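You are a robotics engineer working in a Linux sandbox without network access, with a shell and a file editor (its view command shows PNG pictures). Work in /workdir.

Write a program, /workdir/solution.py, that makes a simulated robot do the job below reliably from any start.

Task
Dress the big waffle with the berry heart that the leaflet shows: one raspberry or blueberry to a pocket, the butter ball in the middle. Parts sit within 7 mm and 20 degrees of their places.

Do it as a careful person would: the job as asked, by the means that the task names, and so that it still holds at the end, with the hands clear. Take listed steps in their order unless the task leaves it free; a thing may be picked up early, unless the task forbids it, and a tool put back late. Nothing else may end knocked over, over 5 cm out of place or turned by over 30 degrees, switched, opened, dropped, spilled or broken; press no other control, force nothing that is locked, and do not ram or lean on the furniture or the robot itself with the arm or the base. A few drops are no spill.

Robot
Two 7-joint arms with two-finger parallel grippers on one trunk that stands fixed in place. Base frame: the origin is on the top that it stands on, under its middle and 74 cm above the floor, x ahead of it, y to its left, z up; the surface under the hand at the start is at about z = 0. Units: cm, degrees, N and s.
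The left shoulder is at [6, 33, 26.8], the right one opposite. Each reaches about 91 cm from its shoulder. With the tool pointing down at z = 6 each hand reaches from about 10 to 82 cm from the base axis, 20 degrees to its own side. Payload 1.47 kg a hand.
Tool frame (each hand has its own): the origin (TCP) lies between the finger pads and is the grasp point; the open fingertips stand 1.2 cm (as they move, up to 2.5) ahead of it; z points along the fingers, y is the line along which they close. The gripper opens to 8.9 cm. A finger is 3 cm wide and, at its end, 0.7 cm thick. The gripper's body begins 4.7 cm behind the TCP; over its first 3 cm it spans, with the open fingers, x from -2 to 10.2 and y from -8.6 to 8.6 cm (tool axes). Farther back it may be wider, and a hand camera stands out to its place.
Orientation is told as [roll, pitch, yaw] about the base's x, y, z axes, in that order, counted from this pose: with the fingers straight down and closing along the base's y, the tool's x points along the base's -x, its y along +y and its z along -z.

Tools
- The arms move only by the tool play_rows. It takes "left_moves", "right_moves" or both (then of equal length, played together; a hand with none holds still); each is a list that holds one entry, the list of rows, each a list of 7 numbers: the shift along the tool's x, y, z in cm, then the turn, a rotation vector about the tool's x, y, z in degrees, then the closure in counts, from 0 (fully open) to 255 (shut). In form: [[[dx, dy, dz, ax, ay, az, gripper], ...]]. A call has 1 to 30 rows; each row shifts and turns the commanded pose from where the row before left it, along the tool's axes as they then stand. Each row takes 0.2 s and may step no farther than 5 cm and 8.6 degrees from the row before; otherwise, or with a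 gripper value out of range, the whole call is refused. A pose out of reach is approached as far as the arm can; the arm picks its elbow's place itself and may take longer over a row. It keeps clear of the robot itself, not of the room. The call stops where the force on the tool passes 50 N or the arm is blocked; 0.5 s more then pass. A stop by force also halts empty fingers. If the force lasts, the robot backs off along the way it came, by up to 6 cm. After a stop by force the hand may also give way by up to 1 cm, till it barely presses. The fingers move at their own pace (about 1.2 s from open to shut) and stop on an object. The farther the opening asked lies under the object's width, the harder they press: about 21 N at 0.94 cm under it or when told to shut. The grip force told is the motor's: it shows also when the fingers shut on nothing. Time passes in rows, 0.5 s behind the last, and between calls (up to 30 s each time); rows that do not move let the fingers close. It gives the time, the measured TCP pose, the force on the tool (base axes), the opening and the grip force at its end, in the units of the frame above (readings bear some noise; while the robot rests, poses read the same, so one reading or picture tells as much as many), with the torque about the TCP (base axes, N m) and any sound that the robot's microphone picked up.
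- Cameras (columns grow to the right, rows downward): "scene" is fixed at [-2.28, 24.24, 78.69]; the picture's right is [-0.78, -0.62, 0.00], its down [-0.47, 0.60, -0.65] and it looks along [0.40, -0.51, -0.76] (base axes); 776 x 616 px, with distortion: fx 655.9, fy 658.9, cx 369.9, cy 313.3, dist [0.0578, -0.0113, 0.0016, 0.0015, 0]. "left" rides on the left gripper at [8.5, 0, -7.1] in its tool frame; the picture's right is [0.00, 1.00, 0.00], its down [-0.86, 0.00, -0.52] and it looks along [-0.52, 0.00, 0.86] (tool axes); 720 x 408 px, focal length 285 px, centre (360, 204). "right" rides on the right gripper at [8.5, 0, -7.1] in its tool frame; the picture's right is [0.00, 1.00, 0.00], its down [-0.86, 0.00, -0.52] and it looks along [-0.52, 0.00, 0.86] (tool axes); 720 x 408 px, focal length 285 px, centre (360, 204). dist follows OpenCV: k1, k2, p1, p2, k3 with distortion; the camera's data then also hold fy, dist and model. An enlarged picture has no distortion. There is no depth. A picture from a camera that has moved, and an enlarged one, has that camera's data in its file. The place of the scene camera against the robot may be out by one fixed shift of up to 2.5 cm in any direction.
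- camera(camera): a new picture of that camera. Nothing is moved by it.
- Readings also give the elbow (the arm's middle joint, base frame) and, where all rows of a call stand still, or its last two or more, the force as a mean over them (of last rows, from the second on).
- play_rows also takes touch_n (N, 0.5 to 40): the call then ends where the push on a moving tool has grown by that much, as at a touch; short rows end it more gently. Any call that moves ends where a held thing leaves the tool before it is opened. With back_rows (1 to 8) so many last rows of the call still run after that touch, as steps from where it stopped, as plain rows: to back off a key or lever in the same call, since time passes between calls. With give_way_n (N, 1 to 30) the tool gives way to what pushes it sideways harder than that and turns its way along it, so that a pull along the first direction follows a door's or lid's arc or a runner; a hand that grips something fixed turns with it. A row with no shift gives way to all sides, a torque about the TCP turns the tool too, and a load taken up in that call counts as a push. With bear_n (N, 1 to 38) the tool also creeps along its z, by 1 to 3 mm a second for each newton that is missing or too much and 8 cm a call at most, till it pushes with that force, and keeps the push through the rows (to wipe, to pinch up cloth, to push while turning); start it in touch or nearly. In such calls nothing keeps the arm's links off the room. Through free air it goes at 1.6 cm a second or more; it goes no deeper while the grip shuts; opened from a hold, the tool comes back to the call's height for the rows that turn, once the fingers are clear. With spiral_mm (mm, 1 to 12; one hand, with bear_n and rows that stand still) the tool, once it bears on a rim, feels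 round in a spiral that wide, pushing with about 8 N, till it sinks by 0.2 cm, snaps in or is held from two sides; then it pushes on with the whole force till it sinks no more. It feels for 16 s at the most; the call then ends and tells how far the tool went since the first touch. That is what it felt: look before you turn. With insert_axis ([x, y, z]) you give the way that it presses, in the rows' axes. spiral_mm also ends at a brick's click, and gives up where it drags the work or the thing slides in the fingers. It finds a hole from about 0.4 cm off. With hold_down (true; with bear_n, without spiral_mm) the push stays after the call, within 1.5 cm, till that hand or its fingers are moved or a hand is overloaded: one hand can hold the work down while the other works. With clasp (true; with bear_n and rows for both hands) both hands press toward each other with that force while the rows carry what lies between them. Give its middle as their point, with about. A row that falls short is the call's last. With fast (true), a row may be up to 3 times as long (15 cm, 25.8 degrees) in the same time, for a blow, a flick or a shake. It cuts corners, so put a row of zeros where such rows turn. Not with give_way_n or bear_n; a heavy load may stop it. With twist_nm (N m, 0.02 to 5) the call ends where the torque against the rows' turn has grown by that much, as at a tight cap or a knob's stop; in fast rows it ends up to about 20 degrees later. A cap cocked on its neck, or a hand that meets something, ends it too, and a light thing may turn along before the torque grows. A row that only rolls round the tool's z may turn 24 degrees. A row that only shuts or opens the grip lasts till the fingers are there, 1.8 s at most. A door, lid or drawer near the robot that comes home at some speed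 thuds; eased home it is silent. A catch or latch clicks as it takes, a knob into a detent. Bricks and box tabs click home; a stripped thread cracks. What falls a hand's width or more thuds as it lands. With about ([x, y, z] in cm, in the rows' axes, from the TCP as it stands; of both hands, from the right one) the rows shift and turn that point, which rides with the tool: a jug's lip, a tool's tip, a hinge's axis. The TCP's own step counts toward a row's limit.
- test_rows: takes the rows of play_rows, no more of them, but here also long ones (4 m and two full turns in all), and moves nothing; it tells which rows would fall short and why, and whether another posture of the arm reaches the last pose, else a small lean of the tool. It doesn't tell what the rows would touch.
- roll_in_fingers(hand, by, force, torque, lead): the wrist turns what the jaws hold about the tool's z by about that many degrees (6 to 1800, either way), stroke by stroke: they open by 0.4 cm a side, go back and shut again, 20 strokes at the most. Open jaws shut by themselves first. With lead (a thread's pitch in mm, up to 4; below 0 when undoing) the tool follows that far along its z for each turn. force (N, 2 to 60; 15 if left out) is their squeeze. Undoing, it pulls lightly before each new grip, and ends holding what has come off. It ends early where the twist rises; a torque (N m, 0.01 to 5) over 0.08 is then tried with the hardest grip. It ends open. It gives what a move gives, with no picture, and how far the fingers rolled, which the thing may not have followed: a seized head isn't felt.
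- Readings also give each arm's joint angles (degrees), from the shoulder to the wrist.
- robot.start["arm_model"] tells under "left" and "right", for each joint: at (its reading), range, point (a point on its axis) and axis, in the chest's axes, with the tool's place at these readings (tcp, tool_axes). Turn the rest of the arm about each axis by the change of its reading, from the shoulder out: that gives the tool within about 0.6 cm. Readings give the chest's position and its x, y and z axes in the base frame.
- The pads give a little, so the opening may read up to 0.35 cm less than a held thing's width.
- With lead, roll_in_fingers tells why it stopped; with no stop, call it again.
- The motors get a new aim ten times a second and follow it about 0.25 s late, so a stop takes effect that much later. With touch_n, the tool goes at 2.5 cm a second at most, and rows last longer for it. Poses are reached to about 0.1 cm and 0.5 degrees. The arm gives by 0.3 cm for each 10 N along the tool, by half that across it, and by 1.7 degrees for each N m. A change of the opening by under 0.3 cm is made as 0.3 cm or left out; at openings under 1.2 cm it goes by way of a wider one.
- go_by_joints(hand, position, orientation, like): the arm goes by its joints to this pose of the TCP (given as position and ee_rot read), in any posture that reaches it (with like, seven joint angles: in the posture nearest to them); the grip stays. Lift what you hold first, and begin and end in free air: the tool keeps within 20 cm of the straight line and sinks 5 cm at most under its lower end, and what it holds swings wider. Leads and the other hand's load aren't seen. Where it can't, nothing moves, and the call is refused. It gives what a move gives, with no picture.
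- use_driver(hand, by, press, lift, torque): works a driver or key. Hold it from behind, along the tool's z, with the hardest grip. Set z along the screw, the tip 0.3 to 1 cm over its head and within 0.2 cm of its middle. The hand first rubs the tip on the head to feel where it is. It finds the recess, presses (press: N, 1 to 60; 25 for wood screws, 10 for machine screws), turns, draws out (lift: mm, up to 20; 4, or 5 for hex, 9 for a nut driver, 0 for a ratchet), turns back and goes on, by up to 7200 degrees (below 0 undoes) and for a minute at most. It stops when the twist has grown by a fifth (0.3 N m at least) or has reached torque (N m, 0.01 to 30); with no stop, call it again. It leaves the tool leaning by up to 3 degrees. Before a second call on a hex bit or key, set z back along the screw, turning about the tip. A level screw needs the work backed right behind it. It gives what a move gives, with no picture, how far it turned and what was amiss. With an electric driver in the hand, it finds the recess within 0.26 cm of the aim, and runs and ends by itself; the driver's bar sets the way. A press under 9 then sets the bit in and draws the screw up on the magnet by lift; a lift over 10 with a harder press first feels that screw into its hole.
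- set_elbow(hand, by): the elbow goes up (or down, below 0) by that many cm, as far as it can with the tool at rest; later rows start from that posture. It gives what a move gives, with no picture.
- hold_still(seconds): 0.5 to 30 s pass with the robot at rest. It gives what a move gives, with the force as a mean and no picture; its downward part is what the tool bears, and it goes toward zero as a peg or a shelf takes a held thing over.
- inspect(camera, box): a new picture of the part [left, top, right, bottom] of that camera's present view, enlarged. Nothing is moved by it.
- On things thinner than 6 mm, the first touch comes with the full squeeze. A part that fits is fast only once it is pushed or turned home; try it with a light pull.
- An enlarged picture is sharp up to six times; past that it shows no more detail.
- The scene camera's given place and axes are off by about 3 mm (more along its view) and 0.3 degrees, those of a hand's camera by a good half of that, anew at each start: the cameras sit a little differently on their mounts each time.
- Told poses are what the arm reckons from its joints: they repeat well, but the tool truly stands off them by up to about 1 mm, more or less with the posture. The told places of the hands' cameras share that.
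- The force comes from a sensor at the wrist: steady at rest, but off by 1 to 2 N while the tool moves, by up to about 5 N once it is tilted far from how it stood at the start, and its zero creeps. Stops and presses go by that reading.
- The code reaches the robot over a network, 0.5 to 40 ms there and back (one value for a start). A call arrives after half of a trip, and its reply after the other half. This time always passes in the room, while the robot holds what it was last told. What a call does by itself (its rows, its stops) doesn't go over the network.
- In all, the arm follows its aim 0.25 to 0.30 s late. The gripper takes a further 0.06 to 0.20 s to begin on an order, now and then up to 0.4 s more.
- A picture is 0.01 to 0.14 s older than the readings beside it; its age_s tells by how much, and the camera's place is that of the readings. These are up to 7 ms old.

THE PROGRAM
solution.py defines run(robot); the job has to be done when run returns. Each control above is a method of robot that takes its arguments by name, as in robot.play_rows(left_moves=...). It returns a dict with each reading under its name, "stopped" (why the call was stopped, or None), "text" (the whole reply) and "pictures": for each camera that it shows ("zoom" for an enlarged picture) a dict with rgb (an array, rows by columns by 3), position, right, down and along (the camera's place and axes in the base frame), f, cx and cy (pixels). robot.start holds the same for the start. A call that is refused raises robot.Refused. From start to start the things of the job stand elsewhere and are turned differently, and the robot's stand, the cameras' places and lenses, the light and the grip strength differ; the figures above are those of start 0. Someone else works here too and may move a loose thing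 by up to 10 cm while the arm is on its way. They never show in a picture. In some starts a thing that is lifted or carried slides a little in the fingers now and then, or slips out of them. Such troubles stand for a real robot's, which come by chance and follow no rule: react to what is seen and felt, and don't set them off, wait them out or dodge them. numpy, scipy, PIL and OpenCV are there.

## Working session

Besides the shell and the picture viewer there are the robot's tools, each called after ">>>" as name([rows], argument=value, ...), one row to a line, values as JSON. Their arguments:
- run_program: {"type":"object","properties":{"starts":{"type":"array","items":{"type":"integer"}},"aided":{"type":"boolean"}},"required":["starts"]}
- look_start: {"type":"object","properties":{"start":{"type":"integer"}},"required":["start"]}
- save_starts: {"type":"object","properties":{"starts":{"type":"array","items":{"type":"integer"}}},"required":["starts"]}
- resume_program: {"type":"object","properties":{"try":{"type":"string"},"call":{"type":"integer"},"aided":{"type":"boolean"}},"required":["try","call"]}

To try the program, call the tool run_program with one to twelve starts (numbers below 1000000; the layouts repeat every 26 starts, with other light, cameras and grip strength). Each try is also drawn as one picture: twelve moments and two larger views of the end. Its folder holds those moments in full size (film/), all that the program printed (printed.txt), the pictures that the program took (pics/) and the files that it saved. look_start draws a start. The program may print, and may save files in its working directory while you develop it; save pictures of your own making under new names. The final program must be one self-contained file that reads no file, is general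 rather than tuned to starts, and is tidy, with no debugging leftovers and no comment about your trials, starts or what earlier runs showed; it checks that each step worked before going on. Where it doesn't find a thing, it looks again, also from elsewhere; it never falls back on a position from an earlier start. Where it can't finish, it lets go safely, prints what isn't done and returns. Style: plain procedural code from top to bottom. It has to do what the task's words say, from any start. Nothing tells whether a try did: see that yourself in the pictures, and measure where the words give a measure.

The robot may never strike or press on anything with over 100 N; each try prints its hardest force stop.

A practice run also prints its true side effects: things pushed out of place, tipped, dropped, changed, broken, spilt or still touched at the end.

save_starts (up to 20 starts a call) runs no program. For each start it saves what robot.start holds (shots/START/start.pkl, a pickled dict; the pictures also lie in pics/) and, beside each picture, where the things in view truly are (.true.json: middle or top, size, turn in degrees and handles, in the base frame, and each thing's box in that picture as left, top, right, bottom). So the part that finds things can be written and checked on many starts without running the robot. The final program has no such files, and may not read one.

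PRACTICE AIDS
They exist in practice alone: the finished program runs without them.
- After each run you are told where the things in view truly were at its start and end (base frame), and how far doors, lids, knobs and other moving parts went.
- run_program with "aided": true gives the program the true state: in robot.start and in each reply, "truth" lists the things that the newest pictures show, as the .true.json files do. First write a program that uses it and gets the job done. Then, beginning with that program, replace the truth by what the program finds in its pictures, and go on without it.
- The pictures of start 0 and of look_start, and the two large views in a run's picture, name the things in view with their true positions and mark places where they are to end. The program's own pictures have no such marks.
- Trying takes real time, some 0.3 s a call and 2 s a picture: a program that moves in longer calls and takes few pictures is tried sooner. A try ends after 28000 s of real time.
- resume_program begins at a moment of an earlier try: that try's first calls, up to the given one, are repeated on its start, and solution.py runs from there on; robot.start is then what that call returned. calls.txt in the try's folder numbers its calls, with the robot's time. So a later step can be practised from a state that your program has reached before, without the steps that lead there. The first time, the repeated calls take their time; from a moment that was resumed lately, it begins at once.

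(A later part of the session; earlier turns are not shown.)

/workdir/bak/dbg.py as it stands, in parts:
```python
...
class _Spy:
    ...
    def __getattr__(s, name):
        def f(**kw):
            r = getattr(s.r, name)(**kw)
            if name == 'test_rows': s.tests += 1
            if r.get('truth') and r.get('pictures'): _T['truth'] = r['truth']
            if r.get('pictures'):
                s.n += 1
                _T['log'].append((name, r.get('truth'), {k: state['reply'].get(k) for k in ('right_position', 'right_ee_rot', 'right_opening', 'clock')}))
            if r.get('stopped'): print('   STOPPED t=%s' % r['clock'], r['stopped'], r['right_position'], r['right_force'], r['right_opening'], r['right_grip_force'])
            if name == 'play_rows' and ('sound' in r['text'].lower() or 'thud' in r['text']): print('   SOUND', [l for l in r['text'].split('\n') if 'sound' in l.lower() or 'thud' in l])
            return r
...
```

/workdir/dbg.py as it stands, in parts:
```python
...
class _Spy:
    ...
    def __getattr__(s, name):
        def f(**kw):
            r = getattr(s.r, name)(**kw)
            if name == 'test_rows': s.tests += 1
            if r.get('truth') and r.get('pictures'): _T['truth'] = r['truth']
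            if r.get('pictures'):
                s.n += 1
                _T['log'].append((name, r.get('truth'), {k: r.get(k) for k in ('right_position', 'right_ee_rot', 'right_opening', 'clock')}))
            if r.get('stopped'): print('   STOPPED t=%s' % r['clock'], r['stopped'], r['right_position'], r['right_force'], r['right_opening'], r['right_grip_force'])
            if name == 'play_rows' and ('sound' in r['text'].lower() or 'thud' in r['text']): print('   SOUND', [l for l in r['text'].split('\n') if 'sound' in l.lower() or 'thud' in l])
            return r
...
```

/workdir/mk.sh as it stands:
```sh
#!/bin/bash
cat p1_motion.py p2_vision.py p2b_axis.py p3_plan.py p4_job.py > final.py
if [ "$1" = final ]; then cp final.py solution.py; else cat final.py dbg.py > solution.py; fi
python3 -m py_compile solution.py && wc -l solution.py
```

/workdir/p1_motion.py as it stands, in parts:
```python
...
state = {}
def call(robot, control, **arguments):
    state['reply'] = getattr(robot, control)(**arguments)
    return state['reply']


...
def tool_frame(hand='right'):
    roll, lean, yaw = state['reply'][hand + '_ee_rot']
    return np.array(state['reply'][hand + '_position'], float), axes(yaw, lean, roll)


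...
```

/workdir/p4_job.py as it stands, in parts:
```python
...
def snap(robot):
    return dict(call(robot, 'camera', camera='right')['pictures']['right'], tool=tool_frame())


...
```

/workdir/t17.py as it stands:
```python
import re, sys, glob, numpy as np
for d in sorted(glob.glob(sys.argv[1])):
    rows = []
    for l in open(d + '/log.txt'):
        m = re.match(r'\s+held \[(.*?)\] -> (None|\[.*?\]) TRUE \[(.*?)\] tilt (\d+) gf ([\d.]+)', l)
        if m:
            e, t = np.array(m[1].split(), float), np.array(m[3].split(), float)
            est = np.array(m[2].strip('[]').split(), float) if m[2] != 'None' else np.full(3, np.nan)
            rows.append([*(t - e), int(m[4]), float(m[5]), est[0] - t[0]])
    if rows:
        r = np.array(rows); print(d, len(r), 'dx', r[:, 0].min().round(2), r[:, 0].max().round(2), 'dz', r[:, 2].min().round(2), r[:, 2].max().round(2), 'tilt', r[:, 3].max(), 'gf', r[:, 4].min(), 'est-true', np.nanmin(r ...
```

>>> run_program(starts=[130,132,133,134,135,136,137,139,140,141,142,143], aided=true)

```text
start 130: the program crashed; ended at 19 s after 11 calls; force stops 0; side effects: none; picture: runs/042_start130/film.png
truly, at the start (base frame, cm): raspberry middle [30.7, -9.3, 1.4], turned -169.0 degrees; raspberry middle [36.4, -7.5, 1.4], turned 130.0 degrees; raspberry middle [43.9, -12.8, 1.4], turned -148.0 degrees; blueberry middle [47.8, -25.8, 0.8], turned 51.0 degrees; raspberry middle [19.2, -30.5, 1.0], turned 38.0 degrees; blueberry middle [11.4, -0.7, 0.8], turned 92.0 degrees; raspberry middle [37.4, -25.5, 1.0], turned 162.0 degrees; raspberry middle [50.5, -31.7, 1.0], turned 103.0 degrees; blueberry middle [30.1, -15.8, 1.2], turned 19.0 degrees; butter ball middle [50.1, -8.4, 1.3], turned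 136.0 degrees; blueberry middle [41.4, -25.2, 0.8], turned 12.0 degrees; raspberry middle [26.2, -17.5, 1.4], turned 85.0 degrees; raspberry middle [16.9, -9.0, 1.0], turned 85.0 degrees; blueberry middle [40.3, -12.3, 1.2], turned -44.0 degrees; raspberry middle [30.2, -24.3, 1.0], turned 12.0 degrees; raspberry middle [50.5, -12.8, 1.4], turned -162.0 degrees
truly, at the end (base frame, cm): raspberry middle [30.7, -9.3, 1.4], turned -169.0 degrees; raspberry middle [36.4, -7.5, 1.4], turned 130.0 degrees; raspberry middle [43.9, -12.8, 1.4], turned -148.0 degrees; blueberry middle [47.8, -25.8, 0.8], turned 51.0 degrees; raspberry middle [19.2, -30.5, 1.0], turned 38.0 degrees; blueberry middle [11.4, -0.7, 0.8], turned 92.0 degrees; raspberry middle [37.4, -25.5, 1.0], turned 162.0 degrees; raspberry middle [50.5, -31.7, 1.0], turned 103.0 degrees; blueberry middle [30.1, -15.8, 1.2], turned 19.0 degrees; butter ball middle [50.1, -8.4, 1.3], turned 136.0 degrees; blueberry middle [41.4, -25.2, 0.8], turned 12.0 degrees; raspberry middle [26.2, -17.5, 1.4], turned 85.0 degrees; raspberry middle [16.9, -9.0, 1.0], turned 85.0 degrees; blueberry middle [40.3, -12.3, 1.2], turned -44.0 degrees; raspberry middle [30.2, -24.3, 1.0], turned 12.0 degrees; raspberry middle [50.5, -12.8, 1.4], turned -162.0 degrees
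{'STOPPED': 0, 'SHORT': 0, 'False': 0, 'WORLD': 0, 'SET ': 0, 'CRASH': 1}
[]
Traceback (most recent call last):
  File "solution.py", line 1067, in run
    print('END', _clock(), 'real %.0f' % (_time.time() - t0), [(t['name'][:4], t['tilt']) for t in (_T['truth'] or []) if t['tilt'] > 5])
                 ~~~~~~^^
  File "solution.py", line 1021, in _clock
    def _clock(): return 't=%.0f' % state['reply']['clock']
                                    ~~~~~~~~~~~~~~^^^^^^^^^
KeyError: 'clock'

start 132: the program crashed; ended at 19 s after 12 calls; force stops 0; side effects: none; picture: runs/042_start132/film.png
truly, at the start (base frame, cm): raspberry middle [35.0, -14.0, 1.0], turned -152.0 degrees; raspberry middle [40.2, -6.0, 1.4], turned -115.0 degrees; raspberry middle [34.1, -4.5, 1.4], turned -30.0 degrees; blueberry middle [40.2, 1.0, 1.2], turned -23.0 degrees; raspberry middle [26.9, -6.1, 1.4], turned -104.0 degrees; blueberry middle [50.5, 1.4, 1.2], turned -105.0 degrees; raspberry middle [14.7, -13.3, 1.0], turned 118.0 degrees; raspberry middle [51.1, -23.3, 1.0], turned -69.0 degrees; blueberry middle [8.0, -11.4, 0.8], turned -150.0 degrees; butter ball middle [52.1, -8.0, 1.3], turned -162.0 degrees; blueberry middle [44.4, -5.3, 1.2], turned -70.0 degrees; raspberry middle [18.0, -23.4, 1.0], turned 117.0 degrees; raspberry middle [46.8, -15.5, 1.0], turned -58.0 degrees; blueberry middle [30.1, -2.6, 1.2], turned -31.0 degrees; raspberry middle [10.2, -3.5, 1.0], turned 146.0 degrees; raspberry middle [19.5, -13.6, 1.0], turned 12.0 degrees
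truly, at the end (base frame, cm): raspberry middle [35.0, -14.0, 1.0], turned -152.0 degrees; raspberry middle [40.2, -6.0, 1.4], turned -115.0 degrees; raspberry middle [34.1, -4.5, 1.4], turned -30.0 degrees; blueberry middle [40.2, 1.0, 1.2], turned -23.0 degrees; raspberry middle [26.9, -6.1, 1.4], turned -104.0 degrees; blueberry middle [50.5, 1.4, 1.2], turned -105.0 degrees; raspberry middle [14.7, -13.3, 1.0], turned 118.0 degrees; raspberry middle [51.1, -23.3, 1.0], turned -69.0 degrees; blueberry middle [8.0, -11.4, 0.8], turned -150.0 degrees; butter ball middle [52.1, -8.0, 1.3], turned -162.0 degrees; blueberry middle [44.4, -5.3, 1.2], turned -70.0 degrees; raspberry middle [18.0, -23.4, 1.0], turned 117.0 degrees; raspberry middle [46.8, -15.5, 1.0], turned -58.0 degrees; blueberry middle [30.1, -2.6, 1.2], turned -31.0 degrees; raspberry middle [10.2, -3.5, 1.0], turned 146.0 degrees; raspberry middle [19.5, -13.6, 1.0], turned 12.0 degrees
{'STOPPED': 0, 'SHORT': 0, 'False': 0, 'WORLD': 0, 'SET ': 0, 'CRASH': 1}
[]
Traceback (most recent call last):
  File "solution.py", line 1067, in run
    print('END', _clock(), 'real %.0f' % (_time.time() - t0), [(t['name'][:4], t['tilt']) for t in (_T['truth'] or []) if t['tilt'] > 5])
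                 ~~~~~~^^
  File "solution.py", line 1021, in _clock
    def _clock(): return 't=%.0f' % state['reply']['clock']
                                    ~~~~~~~~~~~~~~^^^^^^^^^
KeyError: 'clock'

start 133: the program crashed; ended at 19 s after 11 calls; force stops 0; side effects: none; picture: runs/042_start133/film.png
truly, at the start (base frame, cm): raspberry middle [47.7, -11.0, 1.0], turned -99.0 degrees; raspberry middle [49.2, -5.3, 1.4], turned 15.0 degrees; raspberry middle [7.4, -8.0, 1.0], turned -138.0 degrees; blueberry middle [18.7, -0.9, 0.8], turned -79.0 degrees; raspberry middle [42.6, -16.8, 1.0], turned -165.0 degrees; blueberry middle [37.6, -6.5, 1.2], turned -12.0 degrees; raspberry middle [50.8, -1.4, 1.4], turned -69.0 degrees; blueberry middle [37.0, -16.1, 0.8], turned 164.0 degrees; butter ball middle [15.4, -13.1, 0.9], turned -24.0 degrees; blueberry middle [14.7, -22.4, 0.8], turned 62.0 degrees; raspberry middle [44.0, 1.6, 1.4], turned 137.0 degrees; raspberry middle [43.1, -13.2, 1.0], turned 177.0 degrees; raspberry middle [33.0, -5.9, 1.4], turned -48.0 degrees; raspberry middle [30.0, -13.0, 1.0], turned 98.0 degrees; plunger middle [51.5, -49.8, 8.9], turned 0.0 degrees; big waffle middle [35.8, -31.0, 1.9], turned -90.0 degrees
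truly, at the end (base frame, cm): raspberry middle [47.7, -11.0, 1.0], turned -99.0 degrees; raspberry middle [49.2, -5.3, 1.4], turned 15.0 degrees; raspberry middle [7.4, -8.0, 1.0], turned -138.0 degrees; blueberry middle [18.7, -0.9, 0.8], turned -79.0 degrees; raspberry middle [42.6, -16.8, 1.0], turned -165.0 degrees; blueberry middle [37.6, -6.5, 1.2], turned -12.0 degrees; raspberry middle [50.8, -1.4, 1.4], turned -69.0 degrees; blueberry middle [37.0, -16.1, 0.8], turned 164.0 degrees; butter ball middle [15.4, -13.1, 0.9], turned -24.0 degrees; blueberry middle [14.7, -22.4, 0.8], turned 62.0 degrees; raspberry middle [44.0, 1.6, 1.4], turned 137.0 degrees; raspberry middle [43.1, -13.2, 1.0], turned 177.0 degrees; raspberry middle [33.0, -5.9, 1.4], turned -48.0 degrees; raspberry middle [30.0, -13.0, 1.0], turned 98.0 degrees; big waffle middle [35.8, -31.0, 1.9], turned -90.0 degrees; breakfast plate middle [35.8, -31.0, 0.8], turned -90.0 degrees
{'STOPPED': 0, 'SHORT': 0, 'False': 0, 'WORLD': 0, 'SET ': 0, 'CRASH': 1}
[]
Traceback (most recent call last):
  File "solution.py", line 1067, in run
    print('END', _clock(), 'real %.0f' % (_time.time() - t0), [(t['name'][:4], t['tilt']) for t in (_T['truth'] or []) if t['tilt'] > 5])
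                 ~~~~~~^^
  File "solution.py", line 1021, in _clock
    def _clock(): return 't=%.0f' % state['reply']['clock']
                                    ~~~~~~~~~~~~~~^^^^^^^^^
KeyError: 'clock'

start 134: the program crashed; ended at 19 s after 11 calls; force stops 0; side effects: none; picture: runs/042_start134/film.png
truly, at the start (base frame, cm): raspberry middle [44.0, -6.4, 1.4], turned -88.0 degrees; raspberry middle [33.4, -23.9, 1.0], turned -3.0 degrees; raspberry middle [20.7, -33.0, 1.0], turned 71.0 degrees; blueberry middle [40.0, -24.8, 0.8], turned 134.0 degrees; raspberry middle [14.4, -13.3, 1.0], turned 117.0 degrees; blueberry middle [48.2, -6.1, 1.2], turned 112.0 degrees; raspberry middle [39.4, -14.9, 1.4], turned 56.0 degrees; raspberry middle [39.0, -11.0, 1.4], turned -170.0 degrees; butter ball middle [46.5, -12.7, 1.3], turned 111.0 degrees; blueberry middle [46.8, -18.1, 1.2], turned -92.0 degrees; raspberry middle [50.6, -26.8, 1.0], turned 4.0 degrees; raspberry middle [24.5, -23.9, 1.0], turned -159.0 degrees; blueberry middle [19.5, -38.2, 0.8], turned 89.0 degrees; raspberry middle [51.3, -15.0, 1.4], turned 117.0 degrees; raspberry middle [45.9, -24.7, 1.0], turned -93.0 degrees; big waffle middle [35.8, -41.0, 1.9], turned -90.0 degrees
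truly, at the end (base frame, cm): raspberry middle [44.0, -6.4, 1.4], turned -88.0 degrees; raspberry middle [33.4, -23.9, 1.0], turned -3.0 degrees; raspberry middle [20.7, -33.0, 1.0], turned 71.0 degrees; blueberry middle [40.0, -24.8, 0.8], turned 134.0 degrees; raspberry middle [14.4, -13.3, 1.0], turned 117.0 degrees; blueberry middle [48.2, -6.1, 1.2], turned 112.0 degrees; raspberry middle [39.4, -14.9, 1.4], turned 56.0 degrees; raspberry middle [39.0, -11.0, 1.4], turned -170.0 degrees; butter ball middle [46.5, -12.7, 1.3], turned 111.0 degrees; blueberry middle [46.8, -18.1, 1.2], turned -92.0 degrees; raspberry middle [50.6, -26.8, 1.0], turned 4.0 degrees; raspberry middle [24.5, -23.9, 1.0], turned -159.0 degrees; blueberry middle [19.5, -38.2, 0.8], turned 89.0 degrees; raspberry middle [51.3, -15.0, 1.4], turned 117.0 degrees; raspberry middle [45.9, -24.7, 1.0], turned -93.0 degrees; big waffle middle [35.8, -41.0, 1.9], turned -90.0 degrees
{'STOPPED': 0, 'SHORT': 0, 'False': 0, 'WORLD': 0, 'SET ': 0, 'CRASH': 1}
[]
Traceback (most recent call last):
  File "solution.py", line 1067, in run
    print('END', _clock(), 'real %.0f' % (_time.time() - t0), [(t['name'][:4], t['tilt']) for t in (_T['truth'] or []) if t['tilt'] > 5])
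                 ~~~~~~^^
  File "solution.py", line 1021, in _clock
    def _clock(): return 't=%.0f' % state['reply']['clock']
                                    ~~~~~~~~~~~~~~^^^^^^^^^
KeyError: 'clock'

start 135: the program crashed; ended at 18 s after 10 calls; force stops 0; side effects: none; picture: runs/042_start135/film.png
truly, at the start (base frame, cm): raspberry middle [36.8, -26.0, 1.0], turned -150.0 degrees; raspberry middle [18.1, -28.4, 1.0], turned 24.0 degrees; raspberry middle [21.3, -10.3, 1.0], turned 65.0 degrees; blueberry middle [27.1, -23.1, 0.8], turned 114.0 degrees; raspberry middle [41.2, -8.7, 1.4], turned 14.0 degrees; blueberry middle [51.9, -23.7, 0.8], turned -162.0 degrees; raspberry middle [45.5, -9.2, 1.4], turned -107.0 degrees; raspberry middle [17.9, -17.5, 1.0], turned -31.0 degrees; blueberry middle [47.5, -25.6, 0.8], turned 166.0 degrees; butter ball middle [39.6, -21.5, 0.9], turned 17.0 degrees; blueberry middle [12.4, -17.5, 0.8], turned -79.0 degrees; raspberry middle [33.5, -21.7, 1.0], turned -33.0 degrees; raspberry middle [50.7, -16.3, 1.4], turned -7.0 degrees; blueberry middle [46.2, -15.1, 1.2], turned 95.0 degrees; raspberry middle [8.0, -15.9, 1.0], turned -97.0 degrees; raspberry middle [29.3, -7.2, 1.4], turned -115.0 degrees
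truly, at the end (base frame, cm): raspberry middle [36.8, -26.0, 1.0], turned -150.0 degrees; raspberry middle [18.1, -28.4, 1.0], turned 24.0 degrees; raspberry middle [21.3, -10.3, 1.0], turned 65.0 degrees; blueberry middle [27.1, -23.1, 0.8], turned 114.0 degrees; raspberry middle [41.2, -8.7, 1.4], turned 14.0 degrees; blueberry middle [51.9, -23.7, 0.8], turned -162.0 degrees; raspberry middle [45.5, -9.2, 1.4], turned -107.0 degrees; raspberry middle [17.9, -17.5, 1.0], turned -31.0 degrees; blueberry middle [47.5, -25.6, 0.8], turned 166.0 degrees; butter ball middle [39.6, -21.5, 0.9], turned 17.0 degrees; blueberry middle [12.4, -17.5, 0.8], turned -79.0 degrees; raspberry middle [33.5, -21.7, 1.0], turned -33.0 degrees; raspberry middle [50.7, -16.3, 1.4], turned -7.0 degrees; blueberry middle [46.2, -15.1, 1.2], turned 95.0 degrees; raspberry middle [8.0, -15.9, 1.0], turned -97.0 degrees; raspberry middle [29.3, -7.2, 1.4], turned -115.0 degrees
{'STOPPED': 0, 'SHORT': 0, 'False': 0, 'WORLD': 0, 'SET ': 0, 'CRASH': 1}
[]
Traceback (most recent call last):
  File "solution.py", line 1067, in run
    print('END', _clock(), 'real %.0f' % (_time.time() - t0), [(t['name'][:4], t['tilt']) for t in (_T['truth'] or []) if t['tilt'] > 5])
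                 ~~~~~~^^
  File "solution.py", line 1021, in _clock
    def _clock(): return 't=%.0f' % state['reply']['clock']
                                    ~~~~~~~~~~~~~~^^^^^^^^^
KeyError: 'clock'

start 136: the program crashed; ended at 19 s after 11 calls; force stops 0; side effects: none; picture: runs/042_start136/film.png
truly, at the start (base frame, cm): raspberry middle [29.8, -21.7, 1.0], turned 175.0 degrees; raspberry middle [28.0, -25.4, 1.0], turned 100.0 degrees; raspberry middle [51.4, -1.5, 1.0], turned -147.0 degrees; raspberry middle [32.4, -26.1, 1.0], turned -90.0 degrees; blueberry middle [15.9, -29.6, 0.8], turned -110.0 degrees; raspberry middle [46.9, -5.9, 1.4], turned -75.0 degrees; raspberry middle [13.9, -21.4, 1.0], turned -110.0 degrees; blueberry middle [7.6, -20.6, 0.8], turned -131.0 degrees; butter ball middle [23.2, -22.7, 0.9], turned 65.0 degrees; blueberry middle [40.0, -9.4, 1.2], turned 107.0 degrees; raspberry middle [45.5, -14.4, 1.4], turned -85.0 degrees; raspberry middle [29.8, -8.5, 1.4], turned 116.0 degrees; blueberry middle [43.3, -5.9, 1.2], turned 178.0 degrees; raspberry middle [23.8, -16.7, 1.4], turned -173.0 degrees; raspberry middle [46.2, -36.2, 1.0], turned -56.0 degrees; plunger middle [46.5, -59.8, 8.9], turned 0.0 degrees
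truly, at the end (base frame, cm): raspberry middle [29.8, -21.7, 1.0], turned 175.0 degrees; raspberry middle [28.0, -25.4, 1.0], turned 100.0 degrees; raspberry middle [51.4, -1.5, 1.0], turned -147.0 degrees; raspberry middle [32.4, -26.1, 1.0], turned -90.0 degrees; blueberry middle [15.9, -29.6, 0.8], turned -110.0 degrees; raspberry middle [46.9, -5.9, 1.4], turned -75.0 degrees; raspberry middle [13.9, -21.4, 1.0], turned -110.0 degrees; blueberry middle [7.6, -20.6, 0.8], turned -131.0 degrees; butter ball middle [23.2, -22.7, 0.9], turned 65.0 degrees; blueberry middle [40.0, -9.4, 1.2], turned 107.0 degrees; raspberry middle [45.5, -14.4, 1.4], turned -85.0 degrees; raspberry middle [29.8, -8.5, 1.4], turned 116.0 degrees; blueberry middle [43.3, -5.9, 1.2], turned 178.0 degrees; raspberry middle [23.8, -16.7, 1.4], turned -173.0 degrees; raspberry middle [46.2, -36.2, 1.0], turned -56.0 degrees; big waffle middle [30.8, -41.0, 1.9], turned -90.0 degrees
{'STOPPED': 0, 'SHORT': 0, 'False': 0, 'WORLD': 0, 'SET ': 0, 'CRASH': 1}
[]
Traceback (most recent call last):
  File "solution.py", line 1067, in run
    print('END', _clock(), 'real %.0f' % (_time.time() - t0), [(t['name'][:4], t['tilt']) for t in (_T['truth'] or []) if t['tilt'] > 5])
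                 ~~~~~~^^
  File "solution.py", line 1021, in _clock
    def _clock(): return 't=%.0f' % state['reply']['clock']
                                    ~~~~~~~~~~~~~~^^^^^^^^^
KeyError: 'clock'

start 137: the program crashed; ended at 20 s after 12 calls; force stops 0; side effects: none; picture: runs/042_start137/film.png
truly, at the start (base frame, cm): raspberry middle [50.6, 2.7, 1.4], turned -97.0 degrees; raspberry middle [11.1, 5.2, 1.0], turned -126.0 degrees; raspberry middle [13.9, -22.8, 1.0], turned -35.0 degrees; blueberry middle [20.6, -21.8, 0.8], turned -83.0 degrees; raspberry middle [19.2, -26.6, 1.0], turned -96.0 degrees; blueberry middle [23.5, -5.0, 1.2], turned -39.0 degrees; raspberry middle [43.8, -13.6, 1.0], turned -158.0 degrees; blueberry middle [50.2, -7.0, 1.2], turned 73.0 degrees; butter ball middle [6.4, -10.8, 0.9], turned 106.0 degrees; blueberry middle [22.7, -16.5, 0.8], turned -148.0 degrees; raspberry middle [15.3, 3.6, 1.0], turned 18.0 degrees; raspberry middle [10.2, -8.1, 1.0], turned 179.0 degrees; blueberry middle [28.9, 3.1, 1.2], turned 101.0 degrees; raspberry middle [37.4, -14.1, 1.0], turned 90.0 degrees; raspberry middle [46.2, 2.2, 1.4], turned 9.0 degrees; big waffle middle [35.8, -31.0, 1.9], turned -90.0 degrees
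truly, at the end (base frame, cm): raspberry middle [50.6, 2.7, 1.4], turned -97.0 degrees; raspberry middle [11.1, 5.2, 1.0], turned -126.0 degrees; raspberry middle [13.9, -22.8, 1.0], turned -35.0 degrees; blueberry middle [20.6, -21.8, 0.8], turned -83.0 degrees; raspberry middle [19.2, -26.6, 1.0], turned -96.0 degrees; blueberry middle [23.5, -5.0, 1.2], turned -39.0 degrees; raspberry middle [43.8, -13.6, 1.0], turned -158.0 degrees; blueberry middle [50.2, -7.0, 1.2], turned 73.0 degrees; butter ball middle [6.4, -10.8, 0.9], turned 106.0 degrees; blueberry middle [22.7, -16.5, 0.8], turned -148.0 degrees; raspberry middle [15.3, 3.6, 1.0], turned 18.0 degrees; raspberry middle [10.2, -8.1, 1.0], turned 179.0 degrees; blueberry middle [28.9, 3.1, 1.2], turned 101.0 degrees; raspberry middle [37.4, -14.1, 1.0], turned 90.0 degrees; raspberry middle [46.2, 2.2, 1.4], turned 9.0 degrees; big waffle middle [35.8, -31.0, 1.9], turned -90.0 degrees
{'STOPPED': 0, 'SHORT': 0, 'False': 0, 'WORLD': 0, 'SET ': 0, 'CRASH': 1}
[]
Traceback (most recent call last):
  File "solution.py", line 1067, in run
    print('END', _clock(), 'real %.0f' % (_time.time() - t0), [(t['name'][:4], t['tilt']) for t in (_T['truth'] or []) if t['tilt'] > 5])
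                 ~~~~~~^^
  File "solution.py", line 1021, in _clock
    def _clock(): return 't=%.0f' % state['reply']['clock']
                                    ~~~~~~~~~~~~~~^^^^^^^^^
KeyError: 'clock'

start 139: the program crashed; ended at 18 s after 11 calls; force stops 0; side effects: none; picture: runs/042_start139/film.png
truly, at the start (base frame, cm): raspberry middle [21.7, -18.4, 1.0], turned -155.0 degrees; raspberry middle [36.3, -21.0, 1.0], turned 131.0 degrees; raspberry middle [1.5, -21.8, 1.0], turned 100.0 degrees; blueberry middle [10.9, -10.9, 0.8], turned -6.0 degrees; raspberry middle [31.6, -20.6, 1.0], turned -159.0 degrees; blueberry middle [44.8, -2.2, 1.2], turned -86.0 degrees; raspberry middle [24.2, -10.3, 1.4], turned -127.0 degrees; raspberry middle [46.9, -6.1, 1.4], turned -18.0 degrees; blueberry middle [37.0, -4.8, 1.2], turned -26.0 degrees; butter ball middle [46.1, -18.6, 0.9], turned 149.0 degrees; blueberry middle [41.3, -17.3, 0.8], turned 103.0 degrees; raspberry middle [31.7, -7.1, 1.4], turned 122.0 degrees; raspberry middle [41.6, -10.2, 1.4], turned -34.0 degrees; blueberry middle [2.3, -7.9, 0.8], turned 70.0 degrees; raspberry middle [7.6, -19.8, 1.0], turned -98.0 degrees; raspberry middle [33.4, -12.7, 1.4], turned -176.0 degrees
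truly, at the end (base frame, cm): raspberry middle [21.7, -18.4, 1.0], turned -155.0 degrees; raspberry middle [36.3, -21.0, 1.0], turned 131.0 degrees; raspberry middle [1.5, -21.8, 1.0], turned 100.0 degrees; blueberry middle [10.9, -10.9, 0.8], turned -6.0 degrees; raspberry middle [31.6, -20.6, 1.0], turned -159.0 degrees; blueberry middle [44.8, -2.2, 1.2], turned -86.0 degrees; raspberry middle [24.2, -10.3, 1.4], turned -127.0 degrees; raspberry middle [46.9, -6.1, 1.4], turned -18.0 degrees; blueberry middle [37.0, -4.8, 1.2], turned -26.0 degrees; butter ball middle [46.1, -18.6, 0.9], turned 149.0 degrees; blueberry middle [41.3, -17.3, 0.8], turned 103.0 degrees; raspberry middle [31.7, -7.1, 1.4], turned 122.0 degrees; raspberry middle [41.6, -10.2, 1.4], turned -34.0 degrees; blueberry middle [2.3, -7.9, 0.8], turned 70.0 degrees; raspberry middle [7.6, -19.8, 1.0], turned -98.0 degrees; raspberry middle [33.4, -12.7, 1.4], turned -176.0 degrees
{'STOPPED': 0, 'SHORT': 0, 'False': 0, 'WORLD': 0, 'SET ': 0, 'CRASH': 1}
[]
Traceback (most recent call last):
  File "solution.py", line 1067, in run
    print('END', _clock(), 'real %.0f' % (_time.time() - t0), [(t['name'][:4], t['tilt']) for t in (_T['truth'] or []) if t['tilt'] > 5])
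                 ~~~~~~^^
  File "solution.py", line 1021, in _clock
    def _clock(): return 't=%.0f' % state['reply']['clock']
                                    ~~~~~~~~~~~~~~^^^^^^^^^
KeyError: 'clock'

start 140: the program crashed; ended at 18 s after 11 calls; force stops 0; side effects: none; picture: runs/042_start140/film.png
truly, at the start (base frame, cm): raspberry middle [50.2, -31.2, 1.0], turned 173.0 degrees; raspberry middle [48.4, -14.2, 1.4], turned 30.0 degrees; raspberry middle [42.1, -26.3, 1.0], turned 29.0 degrees; blueberry middle [35.0, -25.0, 0.8], turned 3.0 degrees; raspberry middle [24.7, -23.1, 1.0], turned 148.0 degrees; blueberry middle [40.2, -12.5, 1.2], turned 11.0 degrees; raspberry middle [28.8, -6.1, 1.4], turned -176.0 degrees; raspberry middle [35.5, -6.2, 1.4], turned -148.0 degrees; blueberry middle [50.1, -26.8, 0.8], turned -107.0 degrees; butter ball middle [41.4, -5.9, 1.3], turned 0.0 degrees; blueberry middle [29.5, -26.2, 0.8], turned -144.0 degrees; raspberry middle [23.8, -8.4, 1.4], turned -54.0 degrees; raspberry middle [10.5, -23.8, 1.0], turned -165.0 degrees; blueberry middle [21.4, -12.5, 0.8], turned -148.0 degrees; raspberry middle [35.3, -11.8, 1.4], turned 62.0 degrees; raspberry middle [19.9, -30.9, 1.0], turned 42.0 degrees
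truly, at the end (base frame, cm): raspberry middle [50.2, -31.2, 1.0], turned 173.0 degrees; raspberry middle [48.4, -14.2, 1.4], turned 30.0 degrees; raspberry middle [42.1, -26.3, 1.0], turned 29.0 degrees; blueberry middle [35.0, -25.0, 0.8], turned 3.0 degrees; raspberry middle [24.7, -23.1, 1.0], turned 148.0 degrees; blueberry middle [40.2, -12.5, 1.2], turned 11.0 degrees; raspberry middle [28.8, -6.1, 1.4], turned -176.0 degrees; raspberry middle [35.5, -6.2, 1.4], turned -148.0 degrees; blueberry middle [50.1, -26.8, 0.8], turned -107.0 degrees; butter ball middle [41.4, -5.9, 1.3], turned 0.0 degrees; blueberry middle [29.5, -26.2, 0.8], turned -144.0 degrees; raspberry middle [23.8, -8.4, 1.4], turned -54.0 degrees; raspberry middle [10.5, -23.8, 1.0], turned -165.0 degrees; blueberry middle [21.4, -12.5, 0.8], turned -148.0 degrees; raspberry middle [35.3, -11.8, 1.4], turned 62.0 degrees; raspberry middle [19.9, -30.9, 1.0], turned 42.0 degrees
{'STOPPED': 0, 'SHORT': 0, 'False': 0, 'WORLD': 0, 'SET ': 0, 'CRASH': 1}
[]
Traceback (most recent call last):
  File "solution.py", line 1067, in run
    print('END', _clock(), 'real %.0f' % (_time.time() - t0), [(t['name'][:4], t['tilt']) for t in (_T['truth'] or []) if t['tilt'] > 5])
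                 ~~~~~~^^
  File "solution.py", line 1021, in _clock
    def _clock(): return 't=%.0f' % state['reply']['clock']
                                    ~~~~~~~~~~~~~~^^^^^^^^^
KeyError: 'clock'

start 141: the program crashed; ended at 19 s after 11 calls; force stops 0; side effects: none; picture: runs/042_start141/film.png
truly, at the start (base frame, cm): raspberry middle [25.5, -6.1, 1.4], turned -11.0 degrees; raspberry middle [39.1, -6.4, 1.4], turned -116.0 degrees; raspberry middle [40.3, -2.7, 1.4], turned -2.0 degrees; blueberry middle [26.6, -1.5, 1.2], turned 93.0 degrees; raspberry middle [13.2, -3.1, 1.0], turned 128.0 degrees; blueberry middle [44.9, -2.7, 1.2], turned -54.0 degrees; raspberry middle [14.7, -24.1, 1.0], turned 4.0 degrees; raspberry middle [9.2, -20.4, 1.0], turned -98.0 degrees; blueberry middle [36.6, -21.2, 0.8], turned 80.0 degrees; butter ball middle [40.4, -12.7, 1.3], turned -100.0 degrees; blueberry middle [14.9, -30.8, 0.8], turned 30.0 degrees; raspberry middle [19.8, -3.0, 1.4], turned 39.0 degrees; raspberry middle [0.4, -16.2, 1.0], turned -41.0 degrees; blueberry middle [29.4, -17.9, 0.8], turned -1.0 degrees; raspberry middle [46.5, -25.7, 1.0], turned 26.0 degrees; raspberry middle [40.7, -18.9, 1.0], turned -89.0 degrees
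truly, at the end (base frame, cm): raspberry middle [25.5, -6.1, 1.4], turned -11.0 degrees; raspberry middle [39.1, -6.4, 1.4], turned -116.0 degrees; raspberry middle [40.3, -2.7, 1.4], turned -2.0 degrees; blueberry middle [26.6, -1.5, 1.2], turned 93.0 degrees; raspberry middle [13.2, -3.1, 1.0], turned 128.0 degrees; blueberry middle [44.9, -2.7, 1.2], turned -54.0 degrees; raspberry middle [14.7, -24.1, 1.0], turned 4.0 degrees; raspberry middle [9.2, -20.4, 1.0], turned -98.0 degrees; blueberry middle [36.6, -21.2, 0.8], turned 80.0 degrees; butter ball middle [40.4, -12.7, 1.3], turned -100.0 degrees; blueberry middle [14.9, -30.8, 0.8], turned 30.0 degrees; raspberry middle [19.8, -3.0, 1.4], turned 39.0 degrees; raspberry middle [0.4, -16.2, 1.0], turned -41.0 degrees; blueberry middle [29.4, -17.9, 0.8], turned -1.0 degrees; raspberry middle [46.5, -25.7, 1.0], turned 26.0 degrees; raspberry middle [40.7, -18.9, 1.0], turned -89.0 degrees
{'STOPPED': 0, 'SHORT': 0, 'False': 0, 'WORLD': 0, 'SET ': 0, 'CRASH': 1}
[]
Traceback (most recent call last):
  File "solution.py", line 1067, in run
    print('END', _clock(), 'real %.0f' % (_time.time() - t0), [(t['name'][:4], t['tilt']) for t in (_T['truth'] or []) if t['tilt'] > 5])
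                 ~~~~~~^^
  File "solution.py", line 1021, in _clock
    def _clock(): return 't=%.0f' % state['reply']['clock']
                                    ~~~~~~~~~~~~~~^^^^^^^^^
KeyError: 'clock'

start 142: the program crashed; ended at 19 s after 11 calls; force stops 0; side effects: none; picture: runs/042_start142/film.png
truly, at the start (base frame, cm): raspberry middle [9.8, -23.4, 1.0], turned -28.0 degrees; raspberry middle [48.0, -10.8, 1.4], turned -128.0 degrees; raspberry middle [22.6, -20.5, 1.0], turned 141.0 degrees; blueberry middle [45.4, -17.7, 1.2], turned -60.0 degrees; raspberry middle [10.1, -18.3, 1.0], turned -64.0 degrees; blueberry middle [50.6, -18.4, 1.2], turned 36.0 degrees; raspberry middle [40.7, -12.1, 1.4], turned -93.0 degrees; blueberry middle [44.2, -6.5, 1.2], turned 179.0 degrees; butter ball middle [49.6, -24.1, 0.9], turned -109.0 degrees; blueberry middle [36.7, -15.7, 1.2], turned 120.0 degrees; raspberry middle [31.7, -22.1, 1.0], turned 146.0 degrees; raspberry middle [14.8, -19.2, 1.0], turned 99.0 degrees; blueberry middle [21.3, -35.3, 0.8], turned -171.0 degrees; raspberry middle [42.4, -26.8, 1.0], turned 5.0 degrees; raspberry middle [30.7, -26.5, 1.0], turned 71.0 degrees; big waffle middle [35.8, -41.0, 1.9], turned -90.0 degrees
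truly, at the end (base frame, cm): raspberry middle [9.8, -23.4, 1.0], turned -28.0 degrees; raspberry middle [48.0, -10.8, 1.4], turned -128.0 degrees; raspberry middle [22.6, -20.5, 1.0], turned 141.0 degrees; blueberry middle [45.4, -17.7, 1.2], turned -60.0 degrees; raspberry middle [10.1, -18.3, 1.0], turned -64.0 degrees; blueberry middle [50.6, -18.4, 1.2], turned 36.0 degrees; raspberry middle [40.7, -12.1, 1.4], turned -93.0 degrees; blueberry middle [44.2, -6.5, 1.2], turned 179.0 degrees; butter ball middle [49.6, -24.1, 0.9], turned -109.0 degrees; blueberry middle [36.7, -15.7, 1.2], turned 120.0 degrees; raspberry middle [31.7, -22.1, 1.0], turned 146.0 degrees; raspberry middle [14.8, -19.2, 1.0], turned 99.0 degrees; blueberry middle [21.3, -35.3, 0.8], turned -171.0 degrees; raspberry middle [42.4, -26.8, 1.0], turned 5.0 degrees; raspberry middle [30.7, -26.5, 1.0], turned 71.0 degrees; big waffle middle [35.8, -41.0, 1.9], turned -90.0 degrees
{'STOPPED': 0, 'SHORT': 0, 'False': 0, 'WORLD': 0, 'SET ': 0, 'CRASH': 1}
[]
Traceback (most recent call last):
  File "solution.py", line 1067, in run
    print('END', _clock(), 'real %.0f' % (_time.time() - t0), [(t['name'][:4], t['tilt']) for t in (_T['truth'] or []) if t['tilt'] > 5])
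                 ~~~~~~^^
  File "solution.py", line 1021, in _clock
    def _clock(): return 't=%.0f' % state['reply']['clock']
                                    ~~~~~~~~~~~~~~^^^^^^^^^
KeyError: 'clock'

start 143: the program crashed; ended at 18 s after 11 calls; force stops 0; side effects: none; picture: runs/042_start143/film.png
truly, at the start (base frame, cm): raspberry middle [43.9, -18.7, 1.0], turned 67.0 degrees; raspberry middle [11.9, -22.3, 1.0], turned 141.0 degrees; raspberry middle [32.5, -21.6, 1.0], turned -85.0 degrees; blueberry middle [18.8, -8.6, 1.2], turned -67.0 degrees; raspberry middle [39.3, -8.9, 1.4], turned -119.0 degrees; blueberry middle [37.7, -3.9, 1.2], turned -2.0 degrees; raspberry middle [6.9, -20.3, 1.0], turned 99.0 degrees; raspberry middle [38.7, -21.8, 1.0], turned 5.0 degrees; blueberry middle [25.3, -1.2, 1.2], turned 108.0 degrees; butter ball middle [46.0, -2.8, 1.3], turned -160.0 degrees; blueberry middle [46.0, -7.8, 1.2], turned 10.0 degrees; raspberry middle [23.2, -9.0, 1.4], turned -168.0 degrees; raspberry middle [12.4, 6.2, 1.0], turned 15.0 degrees; blueberry middle [36.2, -18.4, 0.8], turned -169.0 degrees; raspberry middle [41.7, -4.6, 1.4], turned 89.0 degrees; raspberry middle [13.2, 0.8, 1.0], turned -55.0 degrees
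truly, at the end (base frame, cm): raspberry middle [43.9, -18.7, 1.0], turned 67.0 degrees; raspberry middle [11.9, -22.3, 1.0], turned 141.0 degrees; raspberry middle [32.5, -21.6, 1.0], turned -85.0 degrees; blueberry middle [18.8, -8.6, 1.2], turned -67.0 degrees; raspberry middle [39.3, -8.9, 1.4], turned -119.0 degrees; blueberry middle [37.7, -3.9, 1.2], turned -2.0 degrees; raspberry middle [6.9, -20.3, 1.0], turned 99.0 degrees; raspberry middle [38.7, -21.8, 1.0], turned 5.0 degrees; blueberry middle [25.3, -1.2, 1.2], turned 108.0 degrees; butter ball middle [46.0, -2.8, 1.3], turned -160.0 degrees; blueberry middle [46.0, -7.8, 1.2], turned 10.0 degrees; raspberry middle [23.2, -9.0, 1.4], turned -168.0 degrees; raspberry middle [12.4, 6.2, 1.0], turned 15.0 degrees; blueberry middle [36.2, -18.4, 0.8], turned -169.0 degrees; raspberry middle [41.7, -4.6, 1.4], turned 89.0 degrees; raspberry middle [13.2, 0.8, 1.0], turned -55.0 degrees
{'STOPPED': 0, 'SHORT': 0, 'False': 0, 'WORLD': 0, 'SET ': 0, 'CRASH': 1}
[]
Traceback (most recent call last):
  File "solution.py", line 1067, in run
    print('END', _clock(), 'real %.0f' % (_time.time() - t0), [(t['name'][:4], t['tilt']) for t in (_T['truth'] or []) if t['tilt'] > 5])
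                 ~~~~~~^^
  File "solution.py", line 1021, in _clock
    def _clock(): return 't=%.0f' % state['reply']['clock']
                                    ~~~~~~~~~~~~~~^^^^^^^^^
KeyError: 'clock'
```

```bash
cd /workdir && python3 - <<'E'
def sub(path, old, new, count=1):
    s = open(path).read()
    assert s.count(old) >= 1, (path, old)
    open(path, 'w').write(s.replace(old, new, count))
sub('p4_job.py', "dict(call(robot, 'camera', camera='right')['pictures']['right'], tool=tool_frame())", "dict(robot.camera(camera='right')['pictures']['right'], tool=tool_frame())")
sub('dbg.py', "{k: r.get(k) for k in", "{k: state['reply'].get(k) for k in")
E
./mk.sh
```

```text
1067 solution.py
```

>>> run_program(starts=[141], aided=true)

```text
start 141: the program ran to its end; ended at 594 s after 495 calls; force stops 0; side effects: none; picture: runs/043_start141/film.png
truly, at the start (base frame, cm): raspberry middle [25.5, -6.1, 1.4], turned -11.0 degrees; raspberry middle [39.1, -6.4, 1.4], turned -116.0 degrees; raspberry middle [40.3, -2.7, 1.4], turned -2.0 degrees; blueberry middle [26.6, -1.5, 1.2], turned 93.0 degrees; raspberry middle [13.2, -3.1, 1.0], turned 128.0 degrees; blueberry middle [44.9, -2.7, 1.2], turned -54.0 degrees; raspberry middle [14.7, -24.1, 1.0], turned 4.0 degrees; raspberry middle [9.2, -20.4, 1.0], turned -98.0 degrees; blueberry middle [36.6, -21.2, 0.8], turned 80.0 degrees; butter ball middle [40.4, -12.7, 1.3], turned -100.0 degrees; blueberry middle [14.9, -30.8, 0.8], turned 30.0 degrees; raspberry middle [19.8, -3.0, 1.4], turned 39.0 degrees; raspberry middle [0.4, -16.2, 1.0], turned -41.0 degrees; blueberry middle [29.4, -17.9, 0.8], turned -1.0 degrees; raspberry middle [46.5, -25.7, 1.0], turned 26.0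 degrees; raspberry middle [40.7, -18.9, 1.0], turned -89.0 degrees
truly, at the end (base frame, cm): raspberry middle [30.9, -30.5, 3.4], turned 25.0 degrees; raspberry middle [28.2, -38.8, 3.4], turned -78.0 degrees; raspberry middle [25.5, -36.0, 3.4], turned 1.0 degrees; blueberry middle [33.6, -38.7, 3.2], turned -178.0 degrees; raspberry middle [33.5, -30.5, 3.4], turned -161.0 degrees; blueberry middle [28.2, -36.0, 3.2], turned -45.0 degrees; raspberry middle [36.1, -38.7, 3.4], turned -138.0 degrees; raspberry middle [36.3, -33.3, 3.4], turned -68.0 degrees; blueberry middle [30.9, -38.7, 3.2], turned 16.0 degrees; butter ball middle [30.9, -36.0, 3.3], turned -96.0 degrees; blueberry middle [33.7, -33.2, 3.2], turned 148.0 degrees; raspberry middle [33.5, -41.4, 3.4], turned -41.0 degrees; raspberry middle [33.6, -36.0, 3.4], turned -44.0 degrees; blueberry middle [30.9, -33.4, 3.2], turned -61.0 degrees; raspberry middle [28.2, -33.3, 3.4], turned -45.0 degrees; raspberry middle [30.9, -41.4, 3.4], turned -67.0 degrees
{'STOPPED': 0, 'SHORT': 0, 'False': 2, 'WORLD': 4, 'SET ': 2, 'CRASH': 0}
[]
END t=594 real 591 []
```

```bash
cd /workdir && grep -n -B5 -A1 "False" runs/043_start141/log.txt | cut -c1-200; python3 t17.py 'runs/043*'; grep PUT runs/043_start141/log.txt | cut -c1-100 | tail -4; grep grip runs/043_start141/log.txt | tr '\n' ';'
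```

```text
62-   creep 0.07  [ 31.23 -19.24   0.93] yaw -51 lean -24 err [0.   0.07 0.02] F [-1.1, -0.1, -0.6]
63-   pinpoint raspberry [ 31.2 -19.2   1. ] -> [ 31.18 -19.12   1.  ] TRUE [31.2, -19.2, 1.0] d=[ 0.02 -0.08  0.  ] tilt=0
64-t=251 SET raspberry [ 31.18 -19.12   1.  ] True tests 26
65-   pinpoint raspberry [  9.14 -20.4    1.  ] -> [  9.17 -20.38   1.  ] TRUE [9.2, -20.4, 1.0] d=[ 0.03 -0.02  0.  ] tilt=0
66-   creep 0.07  [  9.12 -20.41   0.79] yaw 31 lean 15 err [0.01 0.01 0.07] F [-0.1, -0.4, 0.5]
67:   grip False from 170 2.92 0.0
68-   pinpoint raspberry [  9.17 -20.38   1.  ] -> None TRUE [6.2, -13.5, 1.0] d=[-2.97  6.88  0.  ] tilt=0
69:t=278 PICK raspberry [  9.17 -20.38   1.  ] -> False None gf 0.1 open 2.92 tests 35
70-t=304 WORLD 9 pics 16 parts 6 seated; waffle [ 30.85 -35.97   0.14] tray [32.8 -7.   0.5] leaflet [ 50. -23.   0.] mount [-0.1  -0.09 -0.06  0.04  0.04 -0.12] clutter 1402
runs/043_start141 16 dx -0.1 0.05 dz -0.05 0.04 tilt 1.0 gf 1.5 est-true -0.23 0.71
t=492 PUT raspberry (0, -2) True waffle [ 30.88 -35.99   0.18]
t=517 PUT raspberry (-1, 1) True waffle [ 30.89 -35.99  -0.06]
t=542 PUT raspberry (-1, -1) True waffle [ 30.87 -35.97   0.25]
t=568 PUT raspberry (-2, 0) True waffle [ 30.98 -35.98  -0.07]
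   grip True from 170 1.8 3.0;   grip True from 170 1.6 2.9;   grip True from 170 1.6 2.4;   grip True from 170 1.57 1.9;   grip True from 170 1.57 2.3;   grip True from 170 1.57 2.3;   grip True from 189 1.6 3.2;   grip True from 170 1.76 2.3;   grip False from 170 2.92 0.0;   grip True from 170 1.76 2.6;   grip True from 170 1.73 1.5;   grip True from 170 1.73 2.4;   grip True from 170 1.73 2.3;   grip True from 170 1.76 3.1;   grip True from 170 1.76 2.4;   grip True from 170 1.73 2.2;   grip True from 170 1.76 2.9;   grip True from 170 1.76 2.5;   grip True from 183 1.73 2.5;
```

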